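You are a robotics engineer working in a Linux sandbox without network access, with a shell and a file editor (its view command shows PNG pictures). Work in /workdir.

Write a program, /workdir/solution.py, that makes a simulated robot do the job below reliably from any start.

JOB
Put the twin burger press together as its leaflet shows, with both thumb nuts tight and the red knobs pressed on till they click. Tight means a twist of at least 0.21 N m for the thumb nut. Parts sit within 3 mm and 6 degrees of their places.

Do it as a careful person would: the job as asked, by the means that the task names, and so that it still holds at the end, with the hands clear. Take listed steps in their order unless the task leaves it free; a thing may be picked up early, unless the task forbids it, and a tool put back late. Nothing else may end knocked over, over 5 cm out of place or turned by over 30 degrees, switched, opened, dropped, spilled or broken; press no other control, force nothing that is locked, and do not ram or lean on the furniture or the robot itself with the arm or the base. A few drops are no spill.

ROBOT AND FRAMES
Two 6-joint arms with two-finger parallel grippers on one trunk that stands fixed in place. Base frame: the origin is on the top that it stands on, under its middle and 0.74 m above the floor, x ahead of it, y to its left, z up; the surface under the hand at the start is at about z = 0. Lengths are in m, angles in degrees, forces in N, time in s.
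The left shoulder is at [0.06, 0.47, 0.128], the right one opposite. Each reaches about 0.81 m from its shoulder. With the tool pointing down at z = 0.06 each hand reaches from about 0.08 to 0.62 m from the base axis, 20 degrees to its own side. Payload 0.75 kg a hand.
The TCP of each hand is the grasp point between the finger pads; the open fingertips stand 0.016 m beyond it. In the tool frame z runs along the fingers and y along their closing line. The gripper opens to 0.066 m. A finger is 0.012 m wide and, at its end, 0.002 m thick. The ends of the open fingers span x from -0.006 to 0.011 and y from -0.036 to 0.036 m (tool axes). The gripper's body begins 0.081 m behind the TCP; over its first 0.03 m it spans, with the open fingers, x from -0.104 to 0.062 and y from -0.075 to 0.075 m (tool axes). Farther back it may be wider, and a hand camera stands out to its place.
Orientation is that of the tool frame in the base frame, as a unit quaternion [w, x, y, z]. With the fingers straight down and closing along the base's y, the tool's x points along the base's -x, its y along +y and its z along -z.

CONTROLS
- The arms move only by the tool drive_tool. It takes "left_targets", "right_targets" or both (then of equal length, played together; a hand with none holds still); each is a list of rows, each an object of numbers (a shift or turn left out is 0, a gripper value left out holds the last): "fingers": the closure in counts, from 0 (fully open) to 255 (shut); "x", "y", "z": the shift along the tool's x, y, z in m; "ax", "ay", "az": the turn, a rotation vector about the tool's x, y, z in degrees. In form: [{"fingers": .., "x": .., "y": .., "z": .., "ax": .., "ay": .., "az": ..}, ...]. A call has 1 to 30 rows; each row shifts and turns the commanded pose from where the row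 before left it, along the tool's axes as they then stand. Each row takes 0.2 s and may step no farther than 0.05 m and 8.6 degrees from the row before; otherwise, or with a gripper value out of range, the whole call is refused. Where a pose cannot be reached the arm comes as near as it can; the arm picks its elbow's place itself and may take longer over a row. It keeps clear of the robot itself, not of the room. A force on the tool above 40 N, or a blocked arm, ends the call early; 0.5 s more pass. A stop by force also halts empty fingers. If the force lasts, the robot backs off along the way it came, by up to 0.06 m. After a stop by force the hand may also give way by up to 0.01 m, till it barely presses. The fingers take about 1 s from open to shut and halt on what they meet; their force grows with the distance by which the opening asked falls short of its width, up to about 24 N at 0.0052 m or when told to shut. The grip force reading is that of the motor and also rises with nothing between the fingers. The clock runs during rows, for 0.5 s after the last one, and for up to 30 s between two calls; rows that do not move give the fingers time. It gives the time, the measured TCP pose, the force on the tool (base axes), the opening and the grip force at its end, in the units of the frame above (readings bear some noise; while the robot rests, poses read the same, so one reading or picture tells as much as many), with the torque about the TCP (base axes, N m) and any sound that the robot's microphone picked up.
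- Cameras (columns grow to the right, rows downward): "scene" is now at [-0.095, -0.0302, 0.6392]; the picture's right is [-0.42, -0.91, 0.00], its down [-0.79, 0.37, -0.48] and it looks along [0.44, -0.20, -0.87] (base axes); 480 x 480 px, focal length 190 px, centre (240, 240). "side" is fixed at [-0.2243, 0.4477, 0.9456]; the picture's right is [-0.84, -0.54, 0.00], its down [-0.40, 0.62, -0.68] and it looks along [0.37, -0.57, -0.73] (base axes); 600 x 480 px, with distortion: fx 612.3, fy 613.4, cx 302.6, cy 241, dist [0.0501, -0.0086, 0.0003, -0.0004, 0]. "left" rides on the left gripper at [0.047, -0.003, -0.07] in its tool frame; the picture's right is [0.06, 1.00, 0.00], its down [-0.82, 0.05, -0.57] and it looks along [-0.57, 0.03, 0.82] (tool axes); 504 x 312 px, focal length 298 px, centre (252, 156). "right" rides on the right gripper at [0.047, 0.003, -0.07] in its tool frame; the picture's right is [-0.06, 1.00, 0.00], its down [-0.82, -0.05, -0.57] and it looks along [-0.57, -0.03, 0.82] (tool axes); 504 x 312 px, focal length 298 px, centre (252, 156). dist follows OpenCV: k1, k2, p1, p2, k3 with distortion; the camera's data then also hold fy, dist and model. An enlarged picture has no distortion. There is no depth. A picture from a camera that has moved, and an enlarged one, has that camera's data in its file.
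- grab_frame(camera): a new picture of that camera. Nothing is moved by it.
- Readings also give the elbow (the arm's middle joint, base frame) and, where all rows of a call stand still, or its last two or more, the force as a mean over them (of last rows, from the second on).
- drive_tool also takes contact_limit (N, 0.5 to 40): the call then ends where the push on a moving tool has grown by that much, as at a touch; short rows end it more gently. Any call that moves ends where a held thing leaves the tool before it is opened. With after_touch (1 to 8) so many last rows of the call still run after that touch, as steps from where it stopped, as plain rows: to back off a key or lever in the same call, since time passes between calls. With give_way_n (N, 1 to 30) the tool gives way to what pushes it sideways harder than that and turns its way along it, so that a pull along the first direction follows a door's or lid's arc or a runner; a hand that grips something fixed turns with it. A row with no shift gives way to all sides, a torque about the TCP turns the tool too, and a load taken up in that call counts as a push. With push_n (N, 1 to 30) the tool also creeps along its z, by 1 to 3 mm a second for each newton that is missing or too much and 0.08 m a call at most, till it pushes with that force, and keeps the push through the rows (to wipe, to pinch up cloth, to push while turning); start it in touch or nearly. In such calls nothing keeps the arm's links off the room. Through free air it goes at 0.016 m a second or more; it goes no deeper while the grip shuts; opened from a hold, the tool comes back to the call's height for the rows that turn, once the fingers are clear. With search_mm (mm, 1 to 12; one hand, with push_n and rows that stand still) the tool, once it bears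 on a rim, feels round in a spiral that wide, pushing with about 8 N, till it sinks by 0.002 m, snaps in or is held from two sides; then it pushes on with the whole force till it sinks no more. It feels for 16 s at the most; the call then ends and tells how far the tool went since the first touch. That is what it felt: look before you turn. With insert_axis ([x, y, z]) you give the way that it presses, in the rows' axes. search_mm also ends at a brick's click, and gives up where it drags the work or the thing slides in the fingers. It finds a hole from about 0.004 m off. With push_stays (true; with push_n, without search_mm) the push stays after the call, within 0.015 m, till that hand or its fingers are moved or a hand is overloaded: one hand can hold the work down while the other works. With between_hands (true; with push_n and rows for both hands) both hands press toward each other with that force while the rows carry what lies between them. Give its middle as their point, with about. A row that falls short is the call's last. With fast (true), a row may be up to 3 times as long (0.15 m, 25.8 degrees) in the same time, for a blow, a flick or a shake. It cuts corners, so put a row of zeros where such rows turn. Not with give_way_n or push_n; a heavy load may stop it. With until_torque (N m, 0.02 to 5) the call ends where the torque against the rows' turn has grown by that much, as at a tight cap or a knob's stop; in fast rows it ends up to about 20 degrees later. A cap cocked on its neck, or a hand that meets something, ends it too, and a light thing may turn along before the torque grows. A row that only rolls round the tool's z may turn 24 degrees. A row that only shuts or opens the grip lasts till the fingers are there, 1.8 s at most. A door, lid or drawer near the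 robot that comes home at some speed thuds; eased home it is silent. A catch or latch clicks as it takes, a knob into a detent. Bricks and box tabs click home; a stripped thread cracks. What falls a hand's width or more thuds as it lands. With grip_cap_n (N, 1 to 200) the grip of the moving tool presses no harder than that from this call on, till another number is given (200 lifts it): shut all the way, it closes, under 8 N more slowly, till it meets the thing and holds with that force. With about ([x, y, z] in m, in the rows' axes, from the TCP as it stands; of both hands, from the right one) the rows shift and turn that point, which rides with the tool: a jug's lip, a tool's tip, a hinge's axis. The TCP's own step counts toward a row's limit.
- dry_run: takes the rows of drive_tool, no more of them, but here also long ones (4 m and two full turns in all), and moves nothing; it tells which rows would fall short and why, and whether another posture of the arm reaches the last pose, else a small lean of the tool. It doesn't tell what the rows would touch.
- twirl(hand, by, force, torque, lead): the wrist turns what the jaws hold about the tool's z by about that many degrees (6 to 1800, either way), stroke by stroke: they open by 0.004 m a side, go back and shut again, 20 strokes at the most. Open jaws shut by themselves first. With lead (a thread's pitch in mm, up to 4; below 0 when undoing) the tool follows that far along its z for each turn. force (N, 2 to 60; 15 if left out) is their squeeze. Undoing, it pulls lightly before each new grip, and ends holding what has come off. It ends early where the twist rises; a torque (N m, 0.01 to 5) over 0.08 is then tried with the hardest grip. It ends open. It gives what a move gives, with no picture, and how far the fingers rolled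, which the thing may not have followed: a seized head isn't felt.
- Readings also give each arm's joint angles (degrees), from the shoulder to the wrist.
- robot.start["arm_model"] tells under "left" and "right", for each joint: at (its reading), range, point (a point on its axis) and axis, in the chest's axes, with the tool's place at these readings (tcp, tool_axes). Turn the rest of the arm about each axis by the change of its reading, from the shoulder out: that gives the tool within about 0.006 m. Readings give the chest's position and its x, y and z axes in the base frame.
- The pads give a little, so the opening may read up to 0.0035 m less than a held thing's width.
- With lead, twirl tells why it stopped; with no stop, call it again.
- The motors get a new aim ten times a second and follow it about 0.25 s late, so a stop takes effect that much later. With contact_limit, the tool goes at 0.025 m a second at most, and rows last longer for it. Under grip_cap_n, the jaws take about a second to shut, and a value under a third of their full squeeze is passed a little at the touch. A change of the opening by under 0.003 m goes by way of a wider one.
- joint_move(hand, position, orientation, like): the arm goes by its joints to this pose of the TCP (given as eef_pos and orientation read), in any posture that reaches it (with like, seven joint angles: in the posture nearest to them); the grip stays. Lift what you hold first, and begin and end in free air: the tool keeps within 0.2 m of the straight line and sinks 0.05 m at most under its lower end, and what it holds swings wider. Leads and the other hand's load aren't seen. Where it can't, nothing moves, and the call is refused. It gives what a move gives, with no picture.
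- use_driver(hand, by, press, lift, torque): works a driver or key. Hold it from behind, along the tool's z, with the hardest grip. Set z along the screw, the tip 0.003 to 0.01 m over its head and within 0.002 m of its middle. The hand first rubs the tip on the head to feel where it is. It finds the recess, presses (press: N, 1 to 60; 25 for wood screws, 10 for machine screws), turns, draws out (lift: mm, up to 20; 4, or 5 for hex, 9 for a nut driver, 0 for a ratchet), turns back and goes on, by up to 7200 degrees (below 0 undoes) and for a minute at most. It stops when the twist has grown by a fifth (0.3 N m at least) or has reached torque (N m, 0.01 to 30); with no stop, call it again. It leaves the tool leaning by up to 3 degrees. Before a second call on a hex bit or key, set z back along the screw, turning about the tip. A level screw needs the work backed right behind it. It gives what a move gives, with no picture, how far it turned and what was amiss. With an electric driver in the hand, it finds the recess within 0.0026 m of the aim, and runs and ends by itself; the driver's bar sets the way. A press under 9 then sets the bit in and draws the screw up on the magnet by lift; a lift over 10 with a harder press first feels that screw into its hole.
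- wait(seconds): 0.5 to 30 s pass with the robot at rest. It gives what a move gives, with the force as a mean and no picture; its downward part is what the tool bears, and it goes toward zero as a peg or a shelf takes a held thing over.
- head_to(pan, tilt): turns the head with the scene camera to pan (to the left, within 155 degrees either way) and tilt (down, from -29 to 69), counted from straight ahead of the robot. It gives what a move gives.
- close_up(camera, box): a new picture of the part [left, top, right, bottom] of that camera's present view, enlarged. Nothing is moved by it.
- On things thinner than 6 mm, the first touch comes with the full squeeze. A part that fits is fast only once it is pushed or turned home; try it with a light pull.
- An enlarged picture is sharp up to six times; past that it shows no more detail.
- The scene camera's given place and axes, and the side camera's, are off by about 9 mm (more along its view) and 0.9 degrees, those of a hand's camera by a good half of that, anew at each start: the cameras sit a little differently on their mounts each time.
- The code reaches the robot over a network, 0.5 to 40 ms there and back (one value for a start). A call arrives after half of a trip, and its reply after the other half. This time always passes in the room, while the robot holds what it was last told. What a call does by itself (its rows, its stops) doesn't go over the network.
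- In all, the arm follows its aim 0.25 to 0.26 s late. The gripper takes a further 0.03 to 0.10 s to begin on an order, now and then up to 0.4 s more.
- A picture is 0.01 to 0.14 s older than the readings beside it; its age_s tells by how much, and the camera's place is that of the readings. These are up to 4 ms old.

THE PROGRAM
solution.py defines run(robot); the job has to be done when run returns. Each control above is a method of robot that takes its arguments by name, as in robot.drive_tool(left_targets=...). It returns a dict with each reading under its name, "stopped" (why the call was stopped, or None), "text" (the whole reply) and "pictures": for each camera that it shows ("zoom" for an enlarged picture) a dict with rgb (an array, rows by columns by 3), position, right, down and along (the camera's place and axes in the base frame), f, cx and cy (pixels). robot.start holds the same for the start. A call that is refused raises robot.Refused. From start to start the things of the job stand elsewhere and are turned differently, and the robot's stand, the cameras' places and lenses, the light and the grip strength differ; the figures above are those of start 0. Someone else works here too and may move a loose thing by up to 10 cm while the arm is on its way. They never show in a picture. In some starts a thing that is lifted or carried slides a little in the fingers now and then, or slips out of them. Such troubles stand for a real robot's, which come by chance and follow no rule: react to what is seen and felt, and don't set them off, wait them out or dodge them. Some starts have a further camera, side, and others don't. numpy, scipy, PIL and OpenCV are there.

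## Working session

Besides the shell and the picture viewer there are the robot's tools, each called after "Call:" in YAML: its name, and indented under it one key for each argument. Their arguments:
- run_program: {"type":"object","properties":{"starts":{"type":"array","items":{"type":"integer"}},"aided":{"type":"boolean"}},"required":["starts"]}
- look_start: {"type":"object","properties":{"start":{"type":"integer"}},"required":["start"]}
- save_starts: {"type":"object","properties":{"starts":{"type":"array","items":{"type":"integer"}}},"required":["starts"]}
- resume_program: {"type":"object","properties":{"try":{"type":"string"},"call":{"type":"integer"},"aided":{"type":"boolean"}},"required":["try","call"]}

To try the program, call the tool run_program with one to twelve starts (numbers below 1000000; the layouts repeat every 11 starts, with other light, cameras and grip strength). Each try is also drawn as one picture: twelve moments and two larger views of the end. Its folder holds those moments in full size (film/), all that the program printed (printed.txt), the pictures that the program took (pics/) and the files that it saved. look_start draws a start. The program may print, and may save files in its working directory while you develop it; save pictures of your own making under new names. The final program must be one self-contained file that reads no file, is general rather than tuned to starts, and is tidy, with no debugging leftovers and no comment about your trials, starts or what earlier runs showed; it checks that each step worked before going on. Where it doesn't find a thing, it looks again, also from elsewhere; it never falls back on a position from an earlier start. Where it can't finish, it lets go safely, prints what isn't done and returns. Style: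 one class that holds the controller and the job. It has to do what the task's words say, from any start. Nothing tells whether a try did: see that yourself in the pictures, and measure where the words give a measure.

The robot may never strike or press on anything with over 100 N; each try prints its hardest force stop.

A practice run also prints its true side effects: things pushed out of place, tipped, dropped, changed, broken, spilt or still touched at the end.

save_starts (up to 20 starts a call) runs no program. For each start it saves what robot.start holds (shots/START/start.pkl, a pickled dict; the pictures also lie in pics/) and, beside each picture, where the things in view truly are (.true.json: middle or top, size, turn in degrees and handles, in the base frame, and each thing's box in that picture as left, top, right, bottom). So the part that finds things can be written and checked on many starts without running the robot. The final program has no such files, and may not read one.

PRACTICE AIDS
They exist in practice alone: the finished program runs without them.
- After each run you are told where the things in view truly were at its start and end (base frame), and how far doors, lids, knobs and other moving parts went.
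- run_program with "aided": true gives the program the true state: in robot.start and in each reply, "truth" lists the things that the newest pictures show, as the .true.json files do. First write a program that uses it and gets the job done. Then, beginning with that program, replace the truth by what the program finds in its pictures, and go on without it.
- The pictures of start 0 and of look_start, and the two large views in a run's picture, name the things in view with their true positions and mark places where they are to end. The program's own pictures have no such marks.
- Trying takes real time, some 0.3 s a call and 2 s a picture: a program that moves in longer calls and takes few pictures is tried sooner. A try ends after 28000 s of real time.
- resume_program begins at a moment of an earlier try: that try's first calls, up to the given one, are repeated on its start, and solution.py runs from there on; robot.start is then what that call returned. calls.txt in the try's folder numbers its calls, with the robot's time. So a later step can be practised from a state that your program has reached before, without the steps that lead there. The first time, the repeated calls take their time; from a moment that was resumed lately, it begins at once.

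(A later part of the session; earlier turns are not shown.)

```bash
cd /workdir; wc -l src/*.py; cat src/e_job.py
```

```text
  280 src/a_head.py
  333 src/b_est.py
  186 src/c_find.py
  227 src/d_move.py
  745 src/e_job.py
 1771 total
    # ---- looking round ----

    def clear_left_arm(self):
        left = self.tool_reading("left")
        if left[1, 3] < 0.4:
            aside = pose([0.3 - left[0, 3], 0.47 - left[1, 3], max(0.26 - left[2, 3], 0)]) @ left
            self.call("drive_tool", left_targets=self.rows(left, blend(left, aside, 24)))

    def park(self):
        """Takes the hand up and aside. The robot's aim is set anew there, as rows only ever tell changes."""
        self.travel(pointing([0.34, -0.44, 0.27], 0))
        if abs(self.lag).max() > 2 * DEG:
            self.restart_aim()
            place, turn, joints = (list(self.reading["right_" + name])
                                   for name in ("eef_pos", "orientation", "joint angles"))
            self.call("joint_move", hand="right", position=place, orientation=turn, like=joints)

    def viewpoint(self, spot, distance, turn, lean, slope):
        """A clear pose, near this turn and lean, from which the hand camera sees the spot between the fingers.

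        The greater the slope, the nearer the spot is to the picture's middle.
        """
        options = list(itertools.product(np.arange(-180, 180, 20) * DEG, np.arange(-30, 31, 10) * DEG, (0, 0.05)))
        yaw = heading(spot - SHOULDER) + turn
        tools = [pointing(spot, yaw + round_by, tip, [0.025 - slope * (distance + more), 0, distance + more])
                 for round_by, tip, more in options]
        costs = np.array([abs(round_by) + 3 * abs(tip - lean) + 10 * more for round_by, tip, more in options])
        return self.choose(tools, costs, OPEN, [0, 0, -0.01], load=self.held())

    def look_at(self, spot, distance, turn=0., lean=0., slope=0.3):
        """Takes the hand camera to a viewpoint; False if there is none."""
        tool = self.viewpoint(spot, distance, turn, lean, slope)
        return tool is not None and self.travel(tool, least_room=0.2)

    def views(self):
        """Pictures of the table: from the head, then from the hand as it passes over it."""
        yield self.head_pictures()
        hints = [thing.last_seen[:3, 3] * [1, 1, 0] for thing in self.missing() if thing.last_seen is not None]
        spots = [np.array([x, y, 0]) for y in (-0.52, -0.28, -0.04) for x in (0.2, 0.42)] + [np.array([0.06, -0.24, 0])]
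        for turn, spot in itertools.product((0, np.pi / 2), hints + spots):
            if self.look_at(spot, 0.24, turn):
                yield self.hand_pictures()

    def votes(self, evidence, points):
        """How much these points show as a blot, as a mean over several views."""
        return np.mean([self.behind(score, eye, points) for score, eye in evidence], 0)

    def round_poses(self, part, spot, evidence):
        """Poses of a round part's middle, in all attitudes, where the views agree on a blot near this spot."""
        points = spot + 2 * MM * (np.indices((45, 45, 45)).reshape(3, -1).T - 22)
        points = points[points[:, 2] > 0]
        votes = self.votes(evidence, points) - 1.7 * np.linalg.norm(points - spot, axis=1)
        if part.kind != "ring" and votes.max() <= 0.2:
            return []
        return [pose(points[votes.argmax()], yaw * EZ) @ pose(turn=tilt * EY) for yaw, tilt in ATTITUDES
                if tilt < 100 * DEG or part.kind not in ("ring", "disc")]

    def bridge_poses(self, spot, evidence):
        """Poses of the bridge's middle, rolled in steps, along the line on which the views agree most."""
        points = spot * [1, 1, 0] + 4 * MM * (np.indices((51, 51, 30)).reshape(3, -1).T - [25, 25, -1])
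        points = points[np.argsort(-self.votes(evidence, points))[:400:5]]
        turns = np.array([pose(turn=yaw * EZ) @ pose(turn=pitch * EY)
                          for yaw in np.arange(0, 180, 3) * DEG for pitch in np.arange(-48, 49, 6) * DEG])
        lines = points[:, None, None] + turns[:, None, :3, 0] * np.linspace(-0.2, 0.2, 41)[:, None]
        votes = ndimage.uniform_filter1d(np.where(lines[..., 2] > 0, self.votes(evidence, lines), -1), 21,
                                         mode="constant", cval=-1)
        best = np.unravel_index(votes.argmax(), votes.shape)
        return [pose(lines[best]) @ turns[best[1]] @ pose(shift * MM * EX, roll * DEG * EX)
                for shift in (0, 15, -15, 30, -30) for roll in range(-90, 91, 30) if votes.max() > 0.08]

    def examine(self, part, spot):
        """Looks at a spot from several sides and fits a part to what lies there, whichever way up."""
        long, evidence, pictures = part.kind == "bridge", [], []
        distance, slope, size = (0.24, 0.6, 0.2) if long else (0.13, 0.3, 1.2 * HANDLING[part.kind].height * MM)
        around = spot + size * np.array([EX, EY, -EX, -EY])
        for turn in np.array([0, 110, -110]) * DEG:
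            if self.look_at(spot, distance, turn, slope=slope):
                picture = self.hand_pictures()[0]
                evidence.append(self.unexplained([picture], part))
                pictures.append(self.zoom("right", picture, self.project(picture, self.camera(picture)[0], around), 45))
        if pictures:
            frames = self.bridge_poses(spot, evidence) if long else self.round_poses(part, spot, evidence)
            frames = [frame @ pose(-body_of(part.shape)[0]) for frame in frames]
            share, frame = self.try_poses(pictures, part, frames, FALLEN, long * len(part.shape.edges))
            if share > (CERTAIN["bridge"] if long else 0.68) and self.could_rest(part, frame):
                self.lay(part, frame)
                self.rule_out_empty_ring([picture], part)

    def could_rest(self, part, frame):
        """Whether something would bear a part in this pose, and neither the room nor its twin is there."""
        hull = apply(frame, part.shape.hull)
        twins = [self.where(other) for other in self.known() if other.kind == part.kind and other is not part]
        return (np.minimum(hull[:, 2], self.distance_to_things(hull, [part])).min() < 6 * MM
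                and self.distance_to_room(hull).min() > -6 * MM
                and all(np.linalg.norm((twin - frame)[:3, 3]) > 10 * MM for twin in twins))

    def lay(self, part, frame):
        """Believes a loose part to lie at this pose, or flat on the table if that is nearly the same."""
        if frame[2, 2] > np.cos(25 * DEG) and frame[2, 3] < 5 * MM:
            self.put(part, None, pose(frame[:3, 3] * [1, 1, 0], heading(frame[:3, 0]) * EZ), LYING)
        else:
            self.put(part, None, frame, SLID)

    def search(self):
        """Finds whatever is missing or has been moved.

        What was lost may have fallen over, or onto the press; with some kinds only a close look tells.
        """
        self.park()
        self.table_unchanged()
        views, examined = self.views(), []
        while self.missing() and (pictures := next(views, None)):
            lost = [part for part in self.parts if part.pose is None and part.last_seen is not None]
            self.find(pictures)
            for part in lost:
                spots = []
                if part.pose is not None and part.kind in ("bridge", "nut", "knob"):
                    spots, part.pose = [self.where(part)[:3, 3] + 0.012 * EZ], None
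                for spot in spots + self.blots(pictures, part)[:3] if part.pose is None else []:
                    if part.pose is None and all(np.linalg.norm(spot - other) > 0.012 for other in examined):
                        examined.append(spot)
                        self.examine(part, spot)
        self.map_room()
        if self.base.pose is None:
            raise RuntimeError("the base is nowhere to be seen")

    def survey(self):
        """Gets both arms out of the head's view and finds the parts."""
        self.clear_left_arm()
        self.park()
        self.call("head_to", pan=-30, tilt=54)
        self.first_survey = [self.develop(self.call("grab_frame", camera="scene")["pictures"]["scene"], False)]
        self.first_survey += self.head_pictures()
        self.find(self.first_survey)
        self.map_room(0.025)

    def calibrate(self):
        """Learns the errors of the arm and the hand camera from the fingers and from views of the base."""
        pictures = []
        for opening in 0.024, OPEN:
            self.grip(opening)
            pictures.append(self.zoom("right", self.hand_pictures()[0], np.array([[120, 40], [385, 195]]), 0))
        if not self.fit(pictures, self.fingers, 0.02, 0.45):
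            raise RuntimeError("the hand camera does not show the fingers")
        spot, pictures = self.where(self.base)[:3, 3] + 0.03 * EZ, []
        for turn, lean in (-140, 0), (-70, 15), (0, -15), (0, 20), (70, -10), (140, 0):
            if self.look_at(spot, 0.19, turn * DEG, lean * DEG):
                pictures += self.hand_pictures()
                pictures.append(self.zoom("right", pictures[-1], np.array([[115, 0], [390, 170]]), 0))
        doubt = self.covariance.copy()
        if not self.fit(pictures[::2], self.base, 0.05, 0.6):
            self.forget(self.base)
            raise RuntimeError("the hand camera does not show the base")
        self.covariance += 0.05 * doubt
        self.fit(pictures, self.base, 0.011)
        self.clutter = None
        self.map_room()

    # ---- taking a part and putting it down ----

    @staticmethod
    def gape(part, spare=18):
        return min(OPEN, (HANDLING[part.kind].width + spare) * MM)

    @staticmethod
    def slant(held):
        """The lean that the hand has when a part that it holds in this pose is upright."""
        return np.arctan2(-held[..., 0, 2], -held[..., 2, 2])

    @staticmethod
    def leans_too_far(part, lean, slack):
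        low, high = HANDLING[part.kind].leans
        return (lean / DEG < low - slack) | (lean / DEG > high + slack)

    def overhang(self, part, tool):
        """How far a part reaches back between the fingers of a tool in this pose, from their tips."""
        x, _, z = apply(inverse(tool) @ self.where(part), part.shape.hull).T
        return TIP - z[abs(x) < 0.04].min(initial=TIP)

    def holds_on(self, part, height):
        """Frames about whose y axes the fingers may close on a part at this height, and their costs."""
        frame = self.where(part)
        if part.kind == "bridge":
            options = list(itertools.product((0, 0.03, -0.03, 0.055, -0.055, 0.08, -0.08), (0, np.pi)))
            return [(frame @ pose([shift, 0, height], yaw * EZ), 50 * abs(shift)) for shift, yaw in options]
        yaws = heading(frame[:3, 3] - SHOULDER) + np.arange(-170, 171, 10) * DEG
        if abs(frame[2, 2]) < 0.97:
            yaws = heading(frame[:3, 2]) + np.array([0, np.pi])
        return [(pose(np.maximum(apply(frame, height * EZ), [-1, -1, 0.0075]), yaw * EZ), 0) for yaw in yaws]

    def grasp_for(self, part):
        """The best pose in which to take a part: across its axis, and as nearly from its top as may be.

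        Where room is short, the pads' edges serve instead of their middles.
        """
        frame = self.where(part)
        radial = heading(frame[:3, 3] - SHOULDER)
        grips = HANDLING[part.kind].grip, *HIGH_GRIPS * (part.kind == "plunger")
        for (edge, leeway), grip in itertools.product(np.array([[0, 6], [3.5, 5], [4, 1]]) * MM, grips):
            options = list(itertools.product(self.holds_on(part, (grip + 5) * MM), np.arange(-48, 49, 6) * DEG))
            tools = np.array([hold @ pointing(0.003 * abs(np.sin(lean)) * EZ, 0, lean, PINCH + [edge, 0, -0.005])
                              for (hold, _), lean in options])
            slants = self.slant(inverse(tools) @ frame)
            costs = np.array([cost + 0.15 * abs(wrap(heading(hold[:3, 0]) - radial)) for (hold, cost), _ in options])
            costs += 3 * abs(slants) + 2 * self.leans_too_far(part, slants, 1)
            retreats = [-tool[:3, 2] * (self.overhang(part, tool) + 0.055) for tool in tools]
            tool = self.choose(tools, costs, self.gape(part), retreats, [part], leeway=leeway)
            if tool is not None:
                return tool
        return None

    def sight(self, part, tool, *doubts):
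        """Looks at a part and returns the tool pose, shifted by as much as the part has."""
        before, pinch = self.where(part), apply(tool, PINCH)
        standing = before[2, 2] > 0.999 and before[2, 3] < 3 * MM
        if not self.follow_up(self.hand_pictures(part), part, *doubts, *([LYING] if standing else [SLID, ASKEW])):
            self.forget(part)
            raise RuntimeError(f"the {part.kind} is not where it was")
        change = self.where(part) @ inverse(before)
        return (change if part.kind == "bridge" else pose(apply(change, pinch) - pinch)) @ tool

    def reach_for(self, part):
        """Brings the open fingers round a part, looking at it on the way."""
        self.grip(OPEN)
        for _ in range(3):
            planned = self.grasp_for(part)
            if planned is None:
                raise RuntimeError(f"there is no way to take the {part.kind}")
            self.travel(planned @ pose(-(self.overhang(part, planned) + 0.055) * EZ))
            tool = self.sight(part, planned)
            if not self.table_unchanged():
                raise RuntimeError("something has been moved")
            if np.linalg.norm((tool - planned)[:3, 3]) < 0.009:
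                break
        overhang = self.overhang(part, tool)
        above = pose(-(overhang + 0.01) * EZ)
        self.slide(tool @ above)
        tool = self.sight(part, tool, NUDGED)
        self.grip(self.gape(part))
        self.creep(tool @ above @ pose(0.005 * EZ), 0.006, -tool[:3, 2])
        self.trim(tool @ above, TIP * EZ, 1 * MM, 0.03 * (part.kind == "bridge"))
        if self.creep(tool, np.clip(overhang / 3, 0.005, 0.01), -tool[:3, 2]) > 2.5 * MM:
            raise RuntimeError(f"the fingers met something at the {part.kind}")

    def close_on(self, part):
        frame, width = self.where(part), HANDLING[part.kind].width
        self.grip(0)
        if not (PIN_WIDTH if part.kind == "plunger" else width) - 4.2 < self.opening() / MM < width + 1.8:
            self.forget(part)
            raise RuntimeError(f"the fingers missed the {part.kind}")
        self.put(part, "hand", frame, (2, 1, 2, 2))
        part.pose[1, 3] = 0

    def draw_out(self, part):
        """Draws the held part away from the arm's foot, under whose rim it would catch when lifted."""
        outline = apply(self.where(part), part.shape.hull)
        overlap = FOOT_RADIUS * MM - np.linalg.norm((outline - SHOULDER)[:, :2], axis=1).min()
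        if overlap > 0:
            outward = heading(outline.mean(0) - SHOULDER)
            ways = [apply(pose(turn=(outward + turn) * EZ), overlap / np.cos(turn) * EX) + 0.005 * EZ
                    for turn in np.array([0, 25, -25, 50, -50]) * DEG]
            tools = np.array([pose(way) @ self.where("hand") for way in ways])
< truncated lines 269-454 >
...f.place_of(part.kind, side, height), self.mate_of(part, side)
        if mate is not None and not centred:
            frame[:2, 3] = apply(self.where(mate), HANDLING[mate.kind].height * MM * EZ)[:2]
        return self.tool_for(part, frame)

    def lower_in(self, part, side, offset):
        """Lowers the held part into its place, aiming finely before each narrow fit; False where it catches."""
        handling = HANDLING[part.kind]
        for gate in handling.gates:
            if self.where(part)[2, 3] > gate * MM:
                tool = pose(offset) @ self.over_place(part, side, gate + 2)
                self.creep(tool, 0.005)
                self.trim(tool, part.pose[:3, 3], 0.55 * MM, 0.06 * (part.kind == "bridge"))
                tool = pose(offset) @ self.over_place(part, side, max(gate - 4, handling.depth))
                if self.creep(tool, 0.003) > 2 * MM:
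                    return False
        self.creep(self.over_place(part, side, handling.depth, part.kind == "plunger"), 0.006)
        return True

    def insert(self, part, side):
        """Carries the held part over its place and puts it in; where it catches, lifts it and aims again."""
        handling = HANDLING[part.kind]
        hover = (max(handling.gates[0] + 35, 115) - handling.depth) * MM
        tool = self.release_for(part, self.place_of(part.kind, side, handling.depth), hover)
        if tool is None:
            raise RuntimeError(f"there is no room to put the {part.kind} in")
        self.travel(pose(hover * EZ) @ tool)
        self.line_up(part, side)
        gate = handling.gates[0]
        for offset in 0.7 * MM * np.array([0 * EX, 0 * EX, EX, EY, -EX, -EY]):
            if self.held_badly(part, 6):
                raise RuntimeError(f"the {part.kind} has shifted in the fingers")
            self.lift_to(self.over_place(part, side, gate + 10))
            self.line_up(part, side)
            if not self.lower_in(part, side, offset) and part.kind == "knob" and self.press_on(search_mm=4):
                return
            self.line_up(part, side)
            if self.in_place(part, side, handling.depth):
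                return
            gate = min((gate for gate in handling.gates if gate + 3 > self.where(part)[2, 3] / MM), default=gate)
        raise RuntimeError(f"the {part.kind} does not go in")

    def measure_press(self, *parts):
        """Measures the base by its own edges and those of its parts; gives pictures that show these parts well."""
        for step, part in self.fitted.items():
            if self.in_place(part, step[1]):
                self.put(part, self.base, self.place_of(*step), SEATED)
        pictures = self.hand_pictures(*parts)
        self.follow_up(pictures, self.base, NUDGED, LYING)
        return pictures

    def check_on_press(self, part, side, frame):
        """Measures a part that was left on the press, be it at its place or near this pose."""
        self.put(part, self.base, self.place_of(part.kind, side), SEATED)
        pictures = self.measure_press(part)
        if not self.follow_up(pictures, part, STEADY, SLID):
            self.guess(pictures, part, self.base, [frame], SLID, 0.65)
        self.rule_out_empty_ring(pictures, part)

    def rule_out_empty_ring(self, pictures, part):
        """Forgets a disc in whose place the base's green shows: the foot of an empty ring has the same outline."""
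        if part.kind == "disc" and part.pose is not None:
            view, points = self.table_view(pictures), apply(self.where(part), part.shape.hull * [0.5, 0.5, 1])
            if self.behind(view.green - 0.5 * view.covered, view.eye, points).sum() > 0:
                self.forget(part)

    def reseat(self, ring, side):
        """Sets a ring that rides on the lip of its seat back in, lifting it so little that its filling stays."""
        self.reach_for(ring)
        self.close_on(ring)
        try:
            self.watch(ring)
            self.slide(self.over_place(ring, side, HANDLING["ring"].gates[0] + 2), 0.003)
            self.line_up(ring, side)
            self.lower_in(ring, side, 0 * EX)
        finally:
            self.let_go(ring, self.base)
        self.put(ring, self.base, self.place_of("ring", side), SEATED)
        self.rise(0.1)

    def mend_rings(self):
        """Looks at the rings from the side, and reseats one that has been pushed up out of its seat."""
        rings = {side: self.fitted["ring", side] for side in (1, -1)}
        for _ in range(3):
            frame = self.where(self.base)
            spot = apply(frame, 0.04 * EZ)
            if self.look_at(spot, 0.13, wrap(heading(frame[:3, 1]) - heading(spot - SHOULDER), np.pi)):
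                pictures = self.measure_press(*rings.values())
                for ring in rings.values():
                    self.follow_up(pictures, ring, STEADY, SLID)
            astray = [side for side, ring in rings.items() if not self.in_place(ring, side)]
            if not astray:
                return
            self.reseat(rings[astray[0]], astray[0])

    def stroke_for(self, tool):
        """The widest range of wrist angles through which the hand can turn in this pose."""
        postures = np.tile(solve_arm(tool), (31, 1))
        postures[:, 5] = np.linspace(-150, 150, 31) * DEG
        ranges, count = ndimage.label(self.clearance(postures, OPEN, self.known()) > 0.5)
        if not count:
            raise RuntimeError("there is no room to turn the nut")
        return postures[ranges == np.bincount(ranges)[1:].argmax() + 1, 5][[0, -1]]

    def grip_nut(self, nut, side):
        """Measures a nut on its stud and takes hold of it right over its axis; gives its way left, in turns."""
        handling, pictures = HANDLING["nut"], self.hand_pictures(nut)
        self.follow_up(pictures, self.base, NUDGED, LYING)
        if not self.follow_up(pictures, nut, (0.3, 1, 0.5, 0), SLID) or not self.on_pin(nut, side):
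            raise RuntimeError("the nut is not on its stud")
        height = self.miss(nut, self.place_of("nut", side, 0))[1] / MM
        tool = self.place_of("nut", side, height + handling.grip - 0.5) @ pointing(0, 0, 0, TIP * EZ)
        tool = tool @ pose(turn=heading((inverse(tool) @ self.where("hand"))[:3, 0]) * EZ)
        offset = inverse(tool) @ self.where("hand")
        if offset[2, 3] > 1.5 * MM or np.linalg.norm(turn_of(offset)) > 1.5 * DEG:
            self.lift_to(pose(0.003 * EZ) @ tool)
        self.creep(tool, 0.004)
        self.trim(tool, TIP * EZ, 0.55 * MM)
        self.grip(0)
        if abs(self.opening() / MM - handling.width + 1.2) > 3:
            raise RuntimeError("the fingers missed the nut")
        return (height - handling.rest) / THREAD

    def snug(self, last):
        """Turns the held nut in ever smaller steps till it is tight (True) or the wrist is at its last angle."""
        twists = [0] * 8
        while self.posture()[5] < last:
            twist = self.roll(np.clip((TWIST - max(twists[-2:])) / 0.013, 3, 20) * DEG)
            twists.append(TWIST if twist is None else twist - DRAG)
            if any(np.mean(twists[-count:]) > TIGHT + JITTER / count for count in (1, 2, 4, 8)):
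                return True
        return False

    def tighten(self, nut, side):
        """Runs a nut down its stud stroke by stroke, and tightens it. One that goes stiff early is turned back."""
        first, last = self.stroke_for(self.where("hand"))
        for _ in range(int(14 * 2 * np.pi / (last - first + 0.3))):
            self.roll(first - self.posture()[5])
            free = 2 * np.pi * (self.grip_nut(nut, side) - 1.3)
            if free > 0.5 and self.roll(min(free, last - first), until_torque=TWIST) is None:
                self.roll(first - self.posture()[5])
            tight = free < last - first and self.snug(last)
            self.grip(self.gape(nut, 12))
            if tight:
                return
        raise RuntimeError("the nut does not come tight")

    def press_on(self, force=25, **options):
        """Presses the held knob down unless it has clicked already; tells whether it has clicked then."""
        if not self.clicked:
            self.call("drive_tool", right_targets=[STILL] * (4 if options else 12), push_n=force, **options)
            self.restart_aim()
        return self.clicked

    def fit_part(self, kind, side, part):
        """Does one step with this part, going on from wherever the part is now."""
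        self.clicked = False
        if part.carrier != "hand" and (self.in_place(part, side) or self.on_pin(part, side)):
            self.put(part, self.base, self.where(part), SEATED)
            if kind != "nut" and self.in_place(part, side):
                return
            self.reach_for(part)
            if kind == "knob":
                self.close_on(part)
        else:
            self.take_well(part)
            self.insert(part, side)
        if part.carrier == "hand":
            if kind == "knob" and not self.press_on():
                self.press_on(30)
            self.let_go(part, self.base)
        if kind == "nut":
            self.tighten(part, side)
        frame = self.where(part)
        self.rise(self.overhang(part, self.where("hand")) + 0.03)
        self.check_on_press(part, side, frame)
        if not self.in_place(part, side):
            raise RuntimeError(f"the {kind} does not sit at its place")

    def free_hand(self, height):
        """Gets the hand clear, if it is empty up to this height, and sets down what it holds."""
        self.drive([STILL] * 4)
        part = self.held()
        if part is not None:
            if self.opening() < 3 * MM or (part.kind == "knob" and self.clicked):
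                self.forget(part)
            elif not self.track(self.hand_pictures(part), part):
                self.rise(HANDLING[part.kind].height * MM / 2)
            elif self.in_place(part, 1) or self.in_place(part, -1):
                self.let_go(part, self.base)
        if self.held() is None:
            self.grip(self.opening() + 0.012)
            self.back_off(height)
            self.grip(OPEN)
        else:
            self.back_off()
            if self.base.pose is not None:
                self.set_aside(part)

    def recover(self, kind, side, part):
        """After a setback: frees the hand, and finds out where everything is.

        A part that has fallen into its twin's empty place stays there.
        """
        self.free_hand(HANDLING[kind].height * MM + 0.02)
        if part is not None and part.pose is None and self.base.pose is not None:
            if np.linalg.norm((part.last_seen - self.place_of(kind, side))[:2, 3]) < (35 + HANDLING[kind].height) * MM:
                self.seek_on_press(part, side)
        self.search()
        if part is not None and part.pose is None and (kind, -side) not in self.fitted:
            self.seek_on_press(part, -side)
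            if side and self.in_place(part, -side):
                self.fitted[kind, -side] = part

    def seek_on_press(self, part, side):
        """Looks from two sides whether a part that was lost has come to rest at its place."""
        handling, place = HANDLING[part.kind], self.place_of(part.kind, side)
        frames = [self.place_of(part.kind, side, height) for height in (handling.rest, handling.depth, *handling.gates)]
        self.put(part, self.base, place, ASKEW)
        views = [self.hand_pictures(part) for turn in (0, np.pi / 2)
                 if self.look_at(place[:3, 3] + handling.height * MM * EZ, 0.09, turn)]
        if any(self.guess(sum(views, []), part, self.base, frames, doubt) for doubt in (SLID, ASKEW)):
            self.rule_out_empty_ring(views[0], part)
        if part.pose is None and part.kind in ("ring", "disc", "plunger"):
            self.examine(part, self.place_of(part.kind, side, handling.gates[0] + 5)[:3, 3])

    def steps_for(self, kind):
        """The steps for parts of one kind, the farther place first, so that none is carried over its fitted twin."""
        frames = np.reshape([self.where(part) for part in self.known() if part.kind == kind], (-1, 4, 4))
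        return sorted((step for step in STEPS if step[0] == kind),
                      key=lambda step: -np.linalg.norm((frames - self.place_of(*step))[:, :3, 3], axis=1).sum())

    def choose_part(self, kind, side):
        """The nearest loose part of this kind."""
        loose = [part for part in self.known() if part.kind == kind and part.carrier is None]
        if not loose:
            raise RuntimeError(f"no {kind} is to be seen")
        return min(loose, key=lambda part: np.linalg.norm((self.where(part) - self.place_of(kind, side))[:3, 3]))

    def do_step(self, kind, side):
        """Fits one part, with several attempts."""
        part = None
        for attempt in range(9):
            try:
                if attempt:
                    self.recover(kind, side, part)
                shaken = attempt > 0 and kind in ("disc", "plunger")
                due = kind in ("plunger", "bridge") and (kind, -side) not in self.fitted
                if (shaken or due) and attempt < 4 and self.held() is None:
                    self.mend_rings()
                if part is None or part.carrier is None or part is self.fitted.get((kind, -side)):
                    part = self.choose_part(kind, side)
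                self.fit_part(kind, side, part)
                self.fitted[kind, side] = part
                return
            except self.setbacks as setback:
                print(f"Setback with a {kind}: {setback}.")
        raise RuntimeError(f"the {kind} could not be fitted")

    def get_ready(self):
        for _ in range(3):
            try:
                if self.room is None:
                    self.survey()
                if self.base.pose is None:
                    self.search()
                self.calibrate()
                if self.missing():
                    self.search()
                return
            except self.setbacks as setback:
                print(f"Setback: {setback}.")
        raise RuntimeError("the robot could not find its bearings")

    def withdraw(self):
        """Puts down whatever the hand holds and takes the hand away."""
        try:
            self.free_hand(0.05)
            self.park()
        except self.setbacks as setback:
            print(f"The hand could not withdraw: {setback}.")

    def assemble(self):
        try:
            self.get_ready()
            for kind in HANDLING:
                for step in self.steps_for(kind):
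                    if step not in self.fitted:
                        self.do_step(*step)
        except self.setbacks as setback:
            print(f"Giving up: {setback}.")
        self.withdraw()
        left = [step[0] for step in STEPS if step not in self.fitted or not self.in_place(self.fitted[step], step[1])]
        print(f"Not fitted: {', '.join(left)}." if left else "The press is put together.")


def run(robot):
    PressAssembler(robot).assemble()
```

```bash
cd /workdir; sed -n 268,456p src/e_job.py
```

```text
        self.reach_for(part)
        self.close_on(part)
        self.draw_out(part)
        self.lift_to(self.where("hand") @ pose(-0.03 * EZ))
        self.watch(part)

    def track(self, pictures, part):
        """Measures how the hand holds a part, even if it has slid or swung; tells whether it could."""
        if self.follow_up(pictures, part, STEADY, SLID) or self.follow_up(pictures, part, ASKEW):
            return True
        pivot = self.where("hand") @ pose(PINCH)
        frames = [pose(-drop * EZ) @ pivot @ pose(turn=swing * DEG * EY) @ inverse(pivot) @ self.where(part)
                  for drop in (0, 0.01, 0.02, 0.03, 0.04) for swing in range(-60, 61, 20)]
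        share, frame = self.try_poses(pictures, part, frames, ASKEW)
        if share > 0.65:
            self.put(part, "hand", frame, SLID)
        return share > 0.65 and self.follow_up(pictures, part, STEADY)

    def watch(self, part, *others):
        """Makes sure of the held part; gives pictures that show the others too."""
        pictures = self.hand_pictures(part, *others)
        if self.opening() < 3 * MM:
            raise RuntimeError(f"the {part.kind} has slipped out")
        if not self.track(pictures, part):
            raise RuntimeError(f"the {part.kind} has shifted in the fingers")
        return pictures

    def held_badly(self, part, slack):
        """Whether the part sits in the fingers so that they cannot bring it to its place."""
        grip, (aside, _, tips) = HANDLING[part.kind].grip, apply(inverse(part.pose), PINCH) / MM
        misplaced = {"ring": tips < 0.6 * grip, "disc": tips < 0.6 * grip, "plunger": tips > ROD_END - 5,
                     "bridge": abs(aside) > 22 or abs(part.pose[1, 2]) > np.sin(12 * DEG)}
        return misplaced.get(part.kind) or self.leans_too_far(part, self.slant(part.pose), slack)

    def tool_for(self, part, frame):
        """The tool pose that puts the held part at this pose, turned about its axis as little as may be."""
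        spin = heading((inverse(frame) @ self.where(part))[:3, 0])
        if part.kind == "bridge":
            spin = np.pi * np.round(spin / np.pi)
        return frame @ pose(turn=spin * EZ) @ inverse(part.pose)

    def release_for(self, part, frame, rise):
        """The best tool pose in which to set the held part at this pose, coming down from rise above it."""
        spins = np.array([0, np.pi]) if part.kind == "bridge" else np.arange(0, 360, 10) * DEG
        tools = np.array([frame @ pose(turn=spin * EZ) @ inverse(part.pose) for spin in spins])
        inward = unit((self.where(self.base)[:3, 3] - frame[:3, 3]) * [1, 1, 0]) * (part.kind != "bridge")
        costs = 0.2 * abs(solve_arm(tools)[:, 5]) + 0.6 * tools[:, :3, 0] @ inward
        return self.choose(tools, costs, self.gape(part, 12), rise * EZ)

    def let_go(self, part, carrier):
        frame = self.where(part)
        self.relax()
        self.grip(self.gape(part, HANDLING[part.kind].slack))
        self.put(part, carrier, frame, (1, 1, 1, 1))

    def free_spots(self):
        """The most open places on the table near the hand."""
        spots = np.array([FOOT_PLACE + radius * np.array([np.cos(angle), np.sin(angle), 0]) + 0.01 * EZ
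                          for radius in np.arange(0.26, 0.5, 0.025) for angle in np.arange(-10, 96, 5) * DEG])
        free = np.minimum(self.distance_to_things(spots), self.distance_to_room(spots))
        costs = 2 * np.linalg.norm(spots - self.where("hand")[:3, 3], axis=1) - 30 * free.clip(None, 0.08)
        return [(spots[index], costs[index]) for index in np.argsort(costs)[:16]]

    @staticmethod
    def grounded(part, tool):
        """The tool pose, shifted up or down till the held part or the fingertips are on the table."""
        tips = apply(tool, FINGER[1:3] * MM) - MM * EZ
        return pose(-np.vstack([apply(tool @ part.pose, part.shape.hull), tips])[:, 2].min() * EZ) @ tool

    def set_aside(self, part):
        """Sets the held part down on a free spot, as nearly upright as the hand can bring it."""
        slant = self.slant(part.pose)
        leans = {np.clip(slant, -most, most) for most in np.arange(24, 61, 6) * DEG}
        options = list(itertools.product(self.free_spots(), np.arange(0, 360, 30) * DEG, leans))
        tools = np.array([self.grounded(part, pointing(spot, yaw, lean, PINCH)) for (spot, _), yaw, lean in options])
        costs = np.array([cost + 6 * abs(slant - lean) for (_, cost), _, lean in options])
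        turns = abs(solve_arm(tools) - self.posture())[:, 5]
        tool = self.choose(tools, costs + 0.1 * turns, self.gape(part, 12), 0.04 * EZ, load=part)
        if tool is None:
            raise RuntimeError(f"there is no room to set the {part.kind} down")
        self.travel(pose(0.025 * EZ) @ tool)
        self.track(self.hand_pictures(part), part)
        self.creep(self.grounded(part, tool), 0.006)
        frame = self.grounded(part, self.where("hand")) @ part.pose
        self.let_go(part, None)
        self.back_off()
        self.lay(part, frame)
        if frame[2, 2] < np.cos(12 * DEG):
            self.forget(part)
            self.grip(OPEN)
            self.examine(part, apply(frame, body_of(part.shape)[0]))

    def lies_awkwardly(self, bridge):
        """Whether the bridge is rolled too far onto an edge, or lies where the hand has too little room for it."""
        frame, tool, gape = self.where(bridge), self.grasp_for(bridge), self.gape(bridge)
        roll, height = abs(frame[2, 1]), apply(frame, body_of(bridge.shape)[0])[2]
        return (roll > np.sin(35 * DEG) or height - roll * gape / 2 < 3 * MM
                or tool is None or self.clearance(solve_arm(tool), gape, [bridge]) < 0.3)

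    def draw_clear(self, bridge):
        """Sets the shut fingertips on the bridge and draws it toward open table, which also lays it flat."""
        frame = self.where(bridge)
        hull, along = apply(frame, bridge.shape.hull), frame[:3, 0]
        ways = np.array([pose(turn=yaw * EZ)[:3, 0] for yaw in np.arange(0, 360, 15) * DEG])
        path = hull + np.linspace(0.25, 1, 4)[:, None, None, None] * PULL * ways[:, None]
        gaps = np.minimum(self.distance_to_things(path, [bridge]), self.distance_to_room(path))
        pull = pose(PULL * ways[(np.exp(-gaps / 0.02).max(2).mean(0) - 0.3 * abs(ways @ frame[:3, 2])).argmin()])
        top = np.average(hull, 0, np.exp(hull @ (EZ - along[2] * along) / (1.5 * MM)))
        options = list(itertools.product((0, 0.06, -0.06), np.arange(0, 360, 20) * DEG, np.arange(-30, 31, 10) * DEG))
        tools = [pointing(top + shift * along, yaw, lean, PINCH) for shift, yaw, lean in options]
        self.grip(0)
        tool = self.choose(tools, np.abs(options) @ [20, 0, 2], 0, 0.04 * EZ, [bridge])
        if tool is None or not self.travel(pose(0.03 * EZ) @ tool, 0) or self.creep(tool, 0.008) > 8 * MM:
            raise RuntimeError("the fingers do not get at the bridge")
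        self.put(bridge, None, pull @ frame, SLID)
        self.forget(bridge)
        self.drive([STILL] * 3 + self.rows(tool, blend(tool, pull @ tool, 15)), push_n=TOUCH)
        self.back_off(top[2] + 0.03)
        self.grip(OPEN)
        self.search()

    def take_well(self, part):
        """Takes a part, and sets it down and takes it again till it is held upright and firmly."""
        for _ in range(5):
            if part.pose is None:
                raise RuntimeError(f"the {part.kind} is not where it was left")
            if part.carrier != "hand":
                if part.kind == "bridge" and self.lies_awkwardly(part):
                    self.draw_clear(part)
                    continue
                self.take(part)
            if not self.held_badly(part, 4):
                return
            self.set_aside(part)
        raise RuntimeError(f"the fingers get no good hold of the {part.kind}")

    # ---- putting the press together ----

    def place_of(self, kind, side, height=None):
        """The pose of a part at its place, or over it with its underside at this height in mm."""
        handling = HANDLING[kind]
        height = handling.rest if height is None else height
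        return self.where(self.base) @ pose(np.array([handling.pitch * side, 0, height]) * MM)

    def miss(self, part, frame):
        """How far the part is beside and above this pose, and how much it is tilted against it."""
        local = inverse(frame) @ self.where(part)
        beside = np.hypot(*local[:2, 3]) + (0.088 * abs(local[1, 0]) if part.kind == "bridge" else 0)
        return beside, local[2, 3], np.arccos(min(abs(local[2, 2]), 1))

    def in_place(self, part, side, height=None):
        """Whether the part is at its place, or on its way there and no higher than this."""
        if part.pose is None or self.base.pose is None:
            return False
        beside, above, tilt = self.miss(part, self.place_of(part.kind, side))
        slack = 0 if height is None else height - HANDLING[part.kind].rest
        return beside < 3 * MM and -3 < above / MM < slack + 2 and tilt < 5.5 * DEG

    def on_pin(self, part, side):
        """Whether a nut or a knob has passed over the end of its stud or pin."""
        beside, above, _ = self.miss(part, self.place_of(part.kind, side, HANDLING[part.kind].gates[0]))
        return part.kind in ("nut", "knob") and beside < 6 * MM and -16 * MM < above < -MM

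    def mate_of(self, part, side):
        return self.fitted.get((HANDLING[part.kind].mate, side))

    def line_up(self, part, side):
        """Measures the held part, the base and the part that takes it; under the bridge a plunger has little play."""
        mate = self.mate_of(part, side)
        pictures = self.watch(part, *[mate] * (mate is not None))
        if not self.follow_up(pictures, self.base, NUDGED, LYING) and self.samples_in_view(pictures, self.base) > 30:
            self.forget(self.base)
            raise RuntimeError("the base is not where it was")
        if mate is not None:
            seen = self.follow_up(pictures, mate, STEADY, *[SLID] * (mate.kind == "ring"))
            if not seen and not self.in_place(mate, side):
                self.put(mate, self.base, self.place_of(mate.kind, side), SEATED)

    def over_place(self, part, side, height, centred=False):
        """The tool pose that holds the part at this height over the part that takes it, or over its place."""
        frame, mate = self.place_of(part.kind, side, height), self.mate_of(part, side)
        if mate is not None and not centred:
            frame[:2, 3] = apply(self.where(mate), HANDLING[mate.kind].height * MM * EZ)[:2]
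        return self.tool_for(part, frame)

    def lower_in(self, part, side, offset):
        """Lowers the held part into its place, aiming finely before each narrow fit; False where it catches."""
        handling = HANDLING[part.kind]
        for gate in handling.gates:
```

View /workdir/runs/065_start107/film.png

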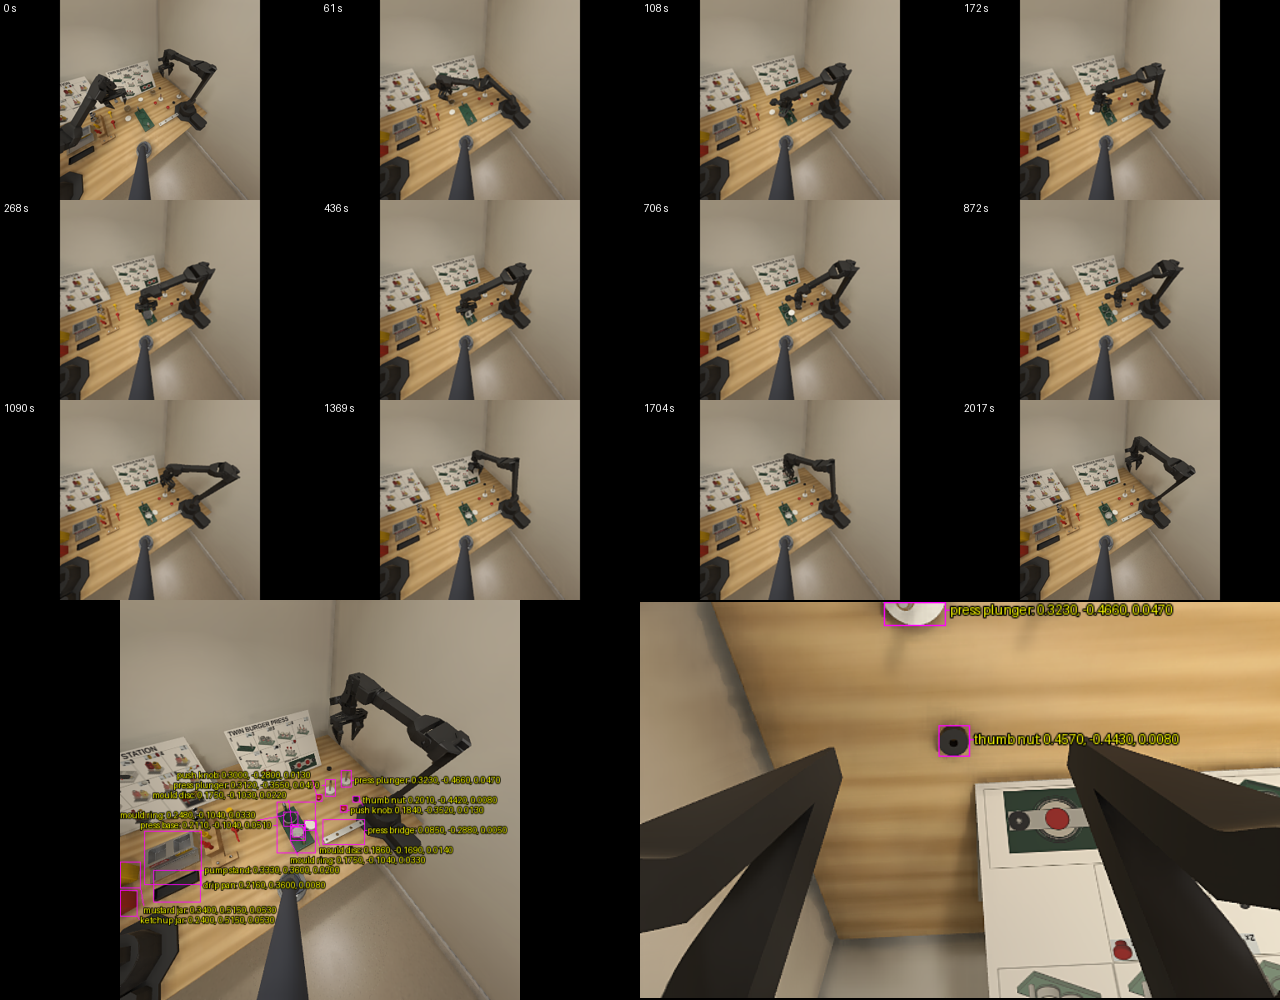

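```bash
cd /workdir; cat src/c_find.py
```

```text
    # ---- finding things on the table ----

    def table_view(self, pictures):
        """Pictures from one viewpoint laid onto the map, and how much each cell shows of each colour."""
        colours, covered = np.ones(GRID.shape, np.float32), np.zeros(GRID.shape[:2], bool)
        for picture in sorted(pictures, key=lambda picture: picture.focal):
            camera = self.camera(picture)[0]
            pixels = self.project(picture, camera, GRID)
            inside = sample(self.open_view(picture), pixels) == 2
            colours[inside] = sample(cv2.GaussianBlur(picture.rgb, (0, 0), 0.8), pixels)[inside]
            covered |= inside
        r, g, b = np.log(colours + 6).transpose(2, 0, 1)
        tones = np.stack([r - g, g - b, g])
        wooden = covered & WORK_AREA & (g > 4)
        if wooden.any():
            wooden &= abs(r - b - np.percentile((r - b)[wooden], 80, method="lower")) < 0.22
            tones -= np.median(tones[:, wooden], 1)[:, None, None]
        warmth, yellow, light = tones
        warmth = np.where(colours[..., 0] > 248, np.maximum(warmth, 0.55 * yellow), warmth)
        hue, grey = warmth - 0.55 * yellow, -1.27 * warmth - 2.34 * yellow

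        def ramp(values, low, high):
            return (np.clip((values - low) / (high - low), 0, 1) * covered).astype(np.float32)

        plain = ramp(abs(hue), 0.3, 0.15)
        return SimpleNamespace(
            eye=camera[:3, 3], covered=covered, light=light, red=ramp(hue, 0.3, 0.6), green=ramp(-hue, 0.08, 0.18),
            pale=plain * ramp(grey, 0.2, 0.65) * ramp(light, -0.6, -0.4), dark=plain * ramp(light, -0.45, -0.65),
            wood=plain * ramp(abs(grey), 0.65, 0.4) * ramp(light, -1.1, -0.8))

    @staticmethod
    def sightings(view, kind):
        """Poses at which the view shows a face of this kind with table around it, the likeliest first."""
        colour, height, size = FACES[kind]
        growth = view.eye[2] / (view.eye[2] - height * MM)
        span = np.arange(-(half := int((np.max(size) + 20) * MM * growth / CELL)), half + 1) * CELL / growth / MM
        x, y = np.meshgrid(span, span, indexing="ij")
        best, yaws, table = np.zeros((3, *view.covered.shape), np.float32)
        for yaw in np.arange(0, np.pi, 4 * DEG) if np.ndim(size) else [0]:
            if np.ndim(size):
                along, across = x * np.cos(yaw) + y * np.sin(yaw), y * np.cos(yaw) - x * np.sin(yaw)
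                gap = np.maximum(abs(along) - size[0], abs(across) - size[1])
            else:
                gap = abs(np.hypot(x, y) - size) - 3 if kind == "ring" else np.hypot(x, y) - size
            face, margin = ((cells / cells.sum()).astype(np.float32) for cells in (gap < -1.2, abs(gap - 7) < 4))
            score = cv2.filter2D(getattr(view, colour), -1, face - margin, borderType=cv2.BORDER_CONSTANT)
            better = score > best
            best[better], yaws[better] = score[better], yaw
            table[better] = cv2.filter2D(view.wood, -1, margin)[better]
        peaks = (best == cv2.dilate(best, np.ones((21, 21)))) & (table > 0.3) & WORK_AREA
        peaks &= best > (0.25 if kind in ("ring", "base") else 0.42)
        peaks &= cv2.blur(np.float32(view.covered), (int(1.2 * half),) * 2) > 0.9
        if kind in ("disc", "plunger"):
            detail = cv2.blur(abs(cv2.Laplacian(cv2.GaussianBlur(view.light, (0, 0), 1), -1)), (20, 20))
            peaks &= (detail > 0.006) == (kind == "plunger")
        peaks = sorted(map(tuple, np.argwhere(peaks)), key=lambda peak: -best[peak])[:6]
        return [pose((view.eye + (GRID[peak] - view.eye) / growth) * [1, 1, 0], yaws[peak] * EZ) for peak in peaks]

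    def missing(self):
        return [thing for thing in [self.base] + self.parts if thing.pose is None]

    def find(self, pictures):
        """Seeks the missing things anywhere on the table in these pictures; True if none is left."""
        view, sightings = self.table_view(pictures), {}
        for thing in self.missing():
            if thing.kind not in sightings:
                sightings[thing.kind] = self.sightings(view, thing.kind)
            while thing.pose is None and sightings[thing.kind]:
                frame = sightings[thing.kind].pop(0)
                if thing.last_seen is not None and frame[:3, 0] @ thing.last_seen[:3, 0] < 0:
                    frame = frame @ pose(turn=np.pi * EZ)
                cell = tuple(((frame[:3, 3] - GRID[0, 0]) / CELL)[:2].astype(int))
                foreign = thing.last_seen is not None and self.clutter is not None and self.clutter[cell]
                if foreign or self.distance_to_things(frame[:3, 3] + 5 * MM * EZ) < 10 * MM:
                    continue
                for shift in (0, 15, -15, 30, -30, 45, -45) if thing.kind == "bridge" else (0,):
                    self.put(thing, None, frame @ pose(shift * MM * EX), LYING)
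                    if self.fit(pictures, thing, 8 * MM, CERTAIN[thing.kind]):
                        break
                    thing.pose = None
        return not self.missing()

    def unexplained(self, pictures, part):
        """How much each cell of the map shows a blot of a part's colour and size that no known thing explains."""
        view, colour = self.table_view(pictures), FACES[part.kind][0]
        shade = getattr(view, colour) * (self.distance_to_wall(GRID) > 0.025) * WORK_AREA
        for thing in self.known():
            if thing is not part and (colour == FACES[thing.kind][0] or (colour == "pale" and thing is self.base)):
                shade[self.covered_by(thing, view.eye, 4 * MM)] = 0
        size = body_of(part.shape)[1] / CELL
        return cv2.GaussianBlur(shade, (0, 0), 0.45 * size) - cv2.GaussianBlur(shade, (0, 0), 1.4 * size), view.eye

    def blots(self, pictures, part):
        """The spots at which a part may have come to rest, the likeliest first. On the press a ring shows no blot."""
        score, eye = self.unexplained(pictures, part)
        peaks = (score == cv2.dilate(score, np.ones((25, 25)))) & (score > 0.2)
        peaks &= ndimage.binary_erosion(WORK_AREA, iterations=20)
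        spots = []
        if part.kind == "ring" and self.base.pose is not None:
            spots = apply(self.where(self.base), [[x * MM, 0, 0.033] for x in POSTS + SEATS])
            spots = [spot for spot in spots if np.linalg.norm((spot - part.last_seen[:3, 3])[:2]) < 0.07]
        for cell in GRID[peaks][np.argsort(-score[peaks])]:
            ray = cell + np.arange(0.2, 0.01, -0.002)[:, None] * (eye - cell) / eye[2]
            borne = self.distance_to_things(ray - 0.014 * EZ) < 0.003
            if self.distance_to_room(ray).min() > 0.005:
                spots.append(ray[borne.argmax() if borne.any() else -1])
        return spots

    @staticmethod
    def behind(image, eye, points):
        """What an image on the map shows in the cells that these points hide from the eye."""
        shadows = eye + (points - eye) * eye[2] / (eye[2] - points[..., 2:])
        cells = np.moveaxis((shadows - GRID[0, 0])[..., :2], -1, 0) / CELL
        return ndimage.map_coordinates(image, cells, order=0, mode="nearest")

    def covered_by(self, thing, eye, margin):
        """The cells of the map that a thing hides from this eye."""
        frame = self.where(thing)
        cells = np.linalg.norm(GRID - frame[:3, 3], axis=-1) < 0.25
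        cells[cells] = self.blocked(thing.shape, apply(inverse(frame), GRID[cells]), apply(inverse(frame), eye), margin)
        return cells

    def table_unchanged(self):
        """Forgets the things in whose place the head now sees bare table; True if there is none.

        The rings mirror the table and are left to the hand camera.
        """
        view = self.table_view(self.head_pictures(1, 1))
        gone = [thing for thing in self.known() if thing.carrier is None and thing.kind != "ring"
                and (view.wood - getattr(view, FACES[thing.kind][0]))[self.covered_by(thing, view.eye, 0)].mean() > 0.6]
        for thing in gone:
            self.forget(thing)
        return not gone

    def zoom(self, camera, picture, pixels, margin):
        """An enlarged picture round these pixels, with a margin given in pixels."""
        middle, half = (pixels.max(0) + pixels.min(0)) / 2, np.ptp(pixels, axis=0) / 2 + margin
        half = picture.size / 2 * np.clip((2 * half / picture.size).max(), 0.25, 1)
        middle = np.clip(middle, half, picture.size - half)
        reply = self.call("close_up", camera=camera, box=np.r_[middle - half, middle + half].tolist())
        return self.develop(reply["pictures"]["zoom"], camera == "right")

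    def head_pictures(self, rows=2, columns=3):
        """The work area seen from the head, in enlarged tiles."""
        xs, ys = np.linspace(-0.05, 0.6, rows + 1), np.linspace(-0.66, 0.22, columns + 1)
        tiles = [list(itertools.product(xs[i:i + 2], ys[j:j + 2], [0])) for i, j in np.ndindex(rows, columns)]
        overview = self.first_survey[0]
        camera = self.camera(overview)[0]
        return [self.zoom("scene", overview, self.project(overview, camera, tile), 3) for tile in tiles]

    def hand_pictures(self, *things):
        """A picture from the hand, and enlarged ones of those of the things that are small in it."""
        moved = abs(self.posture() - self.seen_from)
        self.covariance[JOINTS, JOINTS] += np.diag((0.004 * moved + 0.002 * moved[:3].max() + 0.03 * DEG) ** 2)
        self.seen_from = self.posture()
        pictures = [self.develop(self.call("grab_frame", camera="right")["pictures"]["right"], True)]
        for thing in things:
            pixels = self.outline(pictures[0], thing, self.open_view(pictures[0])).pixels
            if len(pixels) and (np.ptp(pixels, axis=0) < 0.6 * pictures[0].size).all():
                pictures.append(self.zoom("right", pictures[0], pixels, 20))
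        return pictures

    def map_room(self, margin=0.):
        """From the survey: the wall beside the table, and the distance to whatever else stands on it."""
        view = self.table_view(self.first_survey)
        x, y, rows = GRID[..., 0], GRID[..., 1], abs(MAP_X - 0.4) < 0.22
        steps = ndimage.gaussian_filter(view.wood, (8, 2), order=(0, 1)) * (abs(SHOULDER[1] - y - 0.15) < 0.1)
        slope, table_edge = stats.theilslopes(MAP_Y[steps[rows].argmax(1)], MAP_X[rows], method="joint")[:2]
        self.wall = pose((table_edge - 0.015 + margin) * EY, slope * EZ)
        if self.clutter is None:
            self.clutter = view.covered & (view.wood < 0.3) & (x > 0.08) & (self.distance_to_wall(GRID) > 0.035)
            self.clutter &= np.hypot(x - SHOULDER[0], y - SHOULDER[1]) > 0.17
        for thing in self.known():
            if thing.carrier is None:
                self.clutter &= ~self.covered_by(thing, view.eye, 10 * MM)
        clutter = ndimage.binary_opening(self.clutter, iterations=3)
        clutter = ndimage.binary_fill_holes(np.pad(clutter, ((0, 1), (0, 0)), constant_values=True))[:-1]
        patches, _ = ndimage.label(clutter)
        leaflets = clutter & (np.bincount(patches.ravel())[patches] * CELL ** 2 > 0.008) & (x > 0.42)
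        ceiling = np.where(leaflets, 0.012 + 2.1 * CELL * np.cumsum(leaflets, 0), 1)[::4, ::4]
        floor, filled, layers = GRID[::4, ::4], clutter[::4, ::4], []
        for height in np.arange(0, 0.36, VOXEL):
            filled = filled & self.behind(clutter, view.eye, floor + height * EZ)
            layers.append(filled & (height < np.minimum(ceiling, 0.275)))
        self.room = (ndimage.distance_transform_edt(~np.dstack(layers)) - 0.5) * VOXEL
```

```bash
cd /workdir; cut -c1-150 runs/065_start107/calls.txt | grep -n -i -E "stop|left the|force" | head -20; ls runs/065_start107/pics | sed -n '1,6p;500,510p'; sed -n '300,310p' runs/065_start107/calls.txt | cut -c1-220; ls dev
```

```text
000_left.json
000_left.png
000_right.json
000_right.png
000_scene.json
000_scene.png
313_zoom.png
314_zoom.json
314_zoom.png
318_right.json
318_right.png
319_zoom.json
319_zoom.png
320_zoom.json
320_zoom.png
323_right.json
323_right.png
300 432.2 s close_up
301 432.2 s close_up
302 435.6 s drive_tool
303 435.7 s grab_frame
304 435.8 s close_up
305 435.8 s close_up
306 438.2 s drive_tool
307 439.3 s drive_tool
308 440.4 s drive_tool
309 442.0 s drive_tool
310 442.0 s grab_frame
L
S
__pycache__
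b1.py
b2.py
b3.py
b4.py
bo.py
bundle.py
c1.py
c2.py
c3.py
c4.py
c5.py
c6.py
cal0.py
cal1.py
cal2.py
cal3.py
cal4.py
collect1.py
d1.py
d2.py
d3.py
d4.py
drops.py
drops2.py
ed.py
elb.py
elb2.py
fake.py
fit0.py
g1.py
g2.py
g3.py
k1.py
k2.py
k3.py
k4.py
k5.py
k6.py
k7.py
lab.py
m1.py
m2.py
n.txt
off.py
ov.py
p1.py
press_v2.py
press_v3.py
r1.py
replay.py
s1.py
show.py
stress.py
t.py
t1.py
t2.py
w1.py
w2.py
wrap.py
x1.py
x2.py
x3.py
x4.py
x80.py
```

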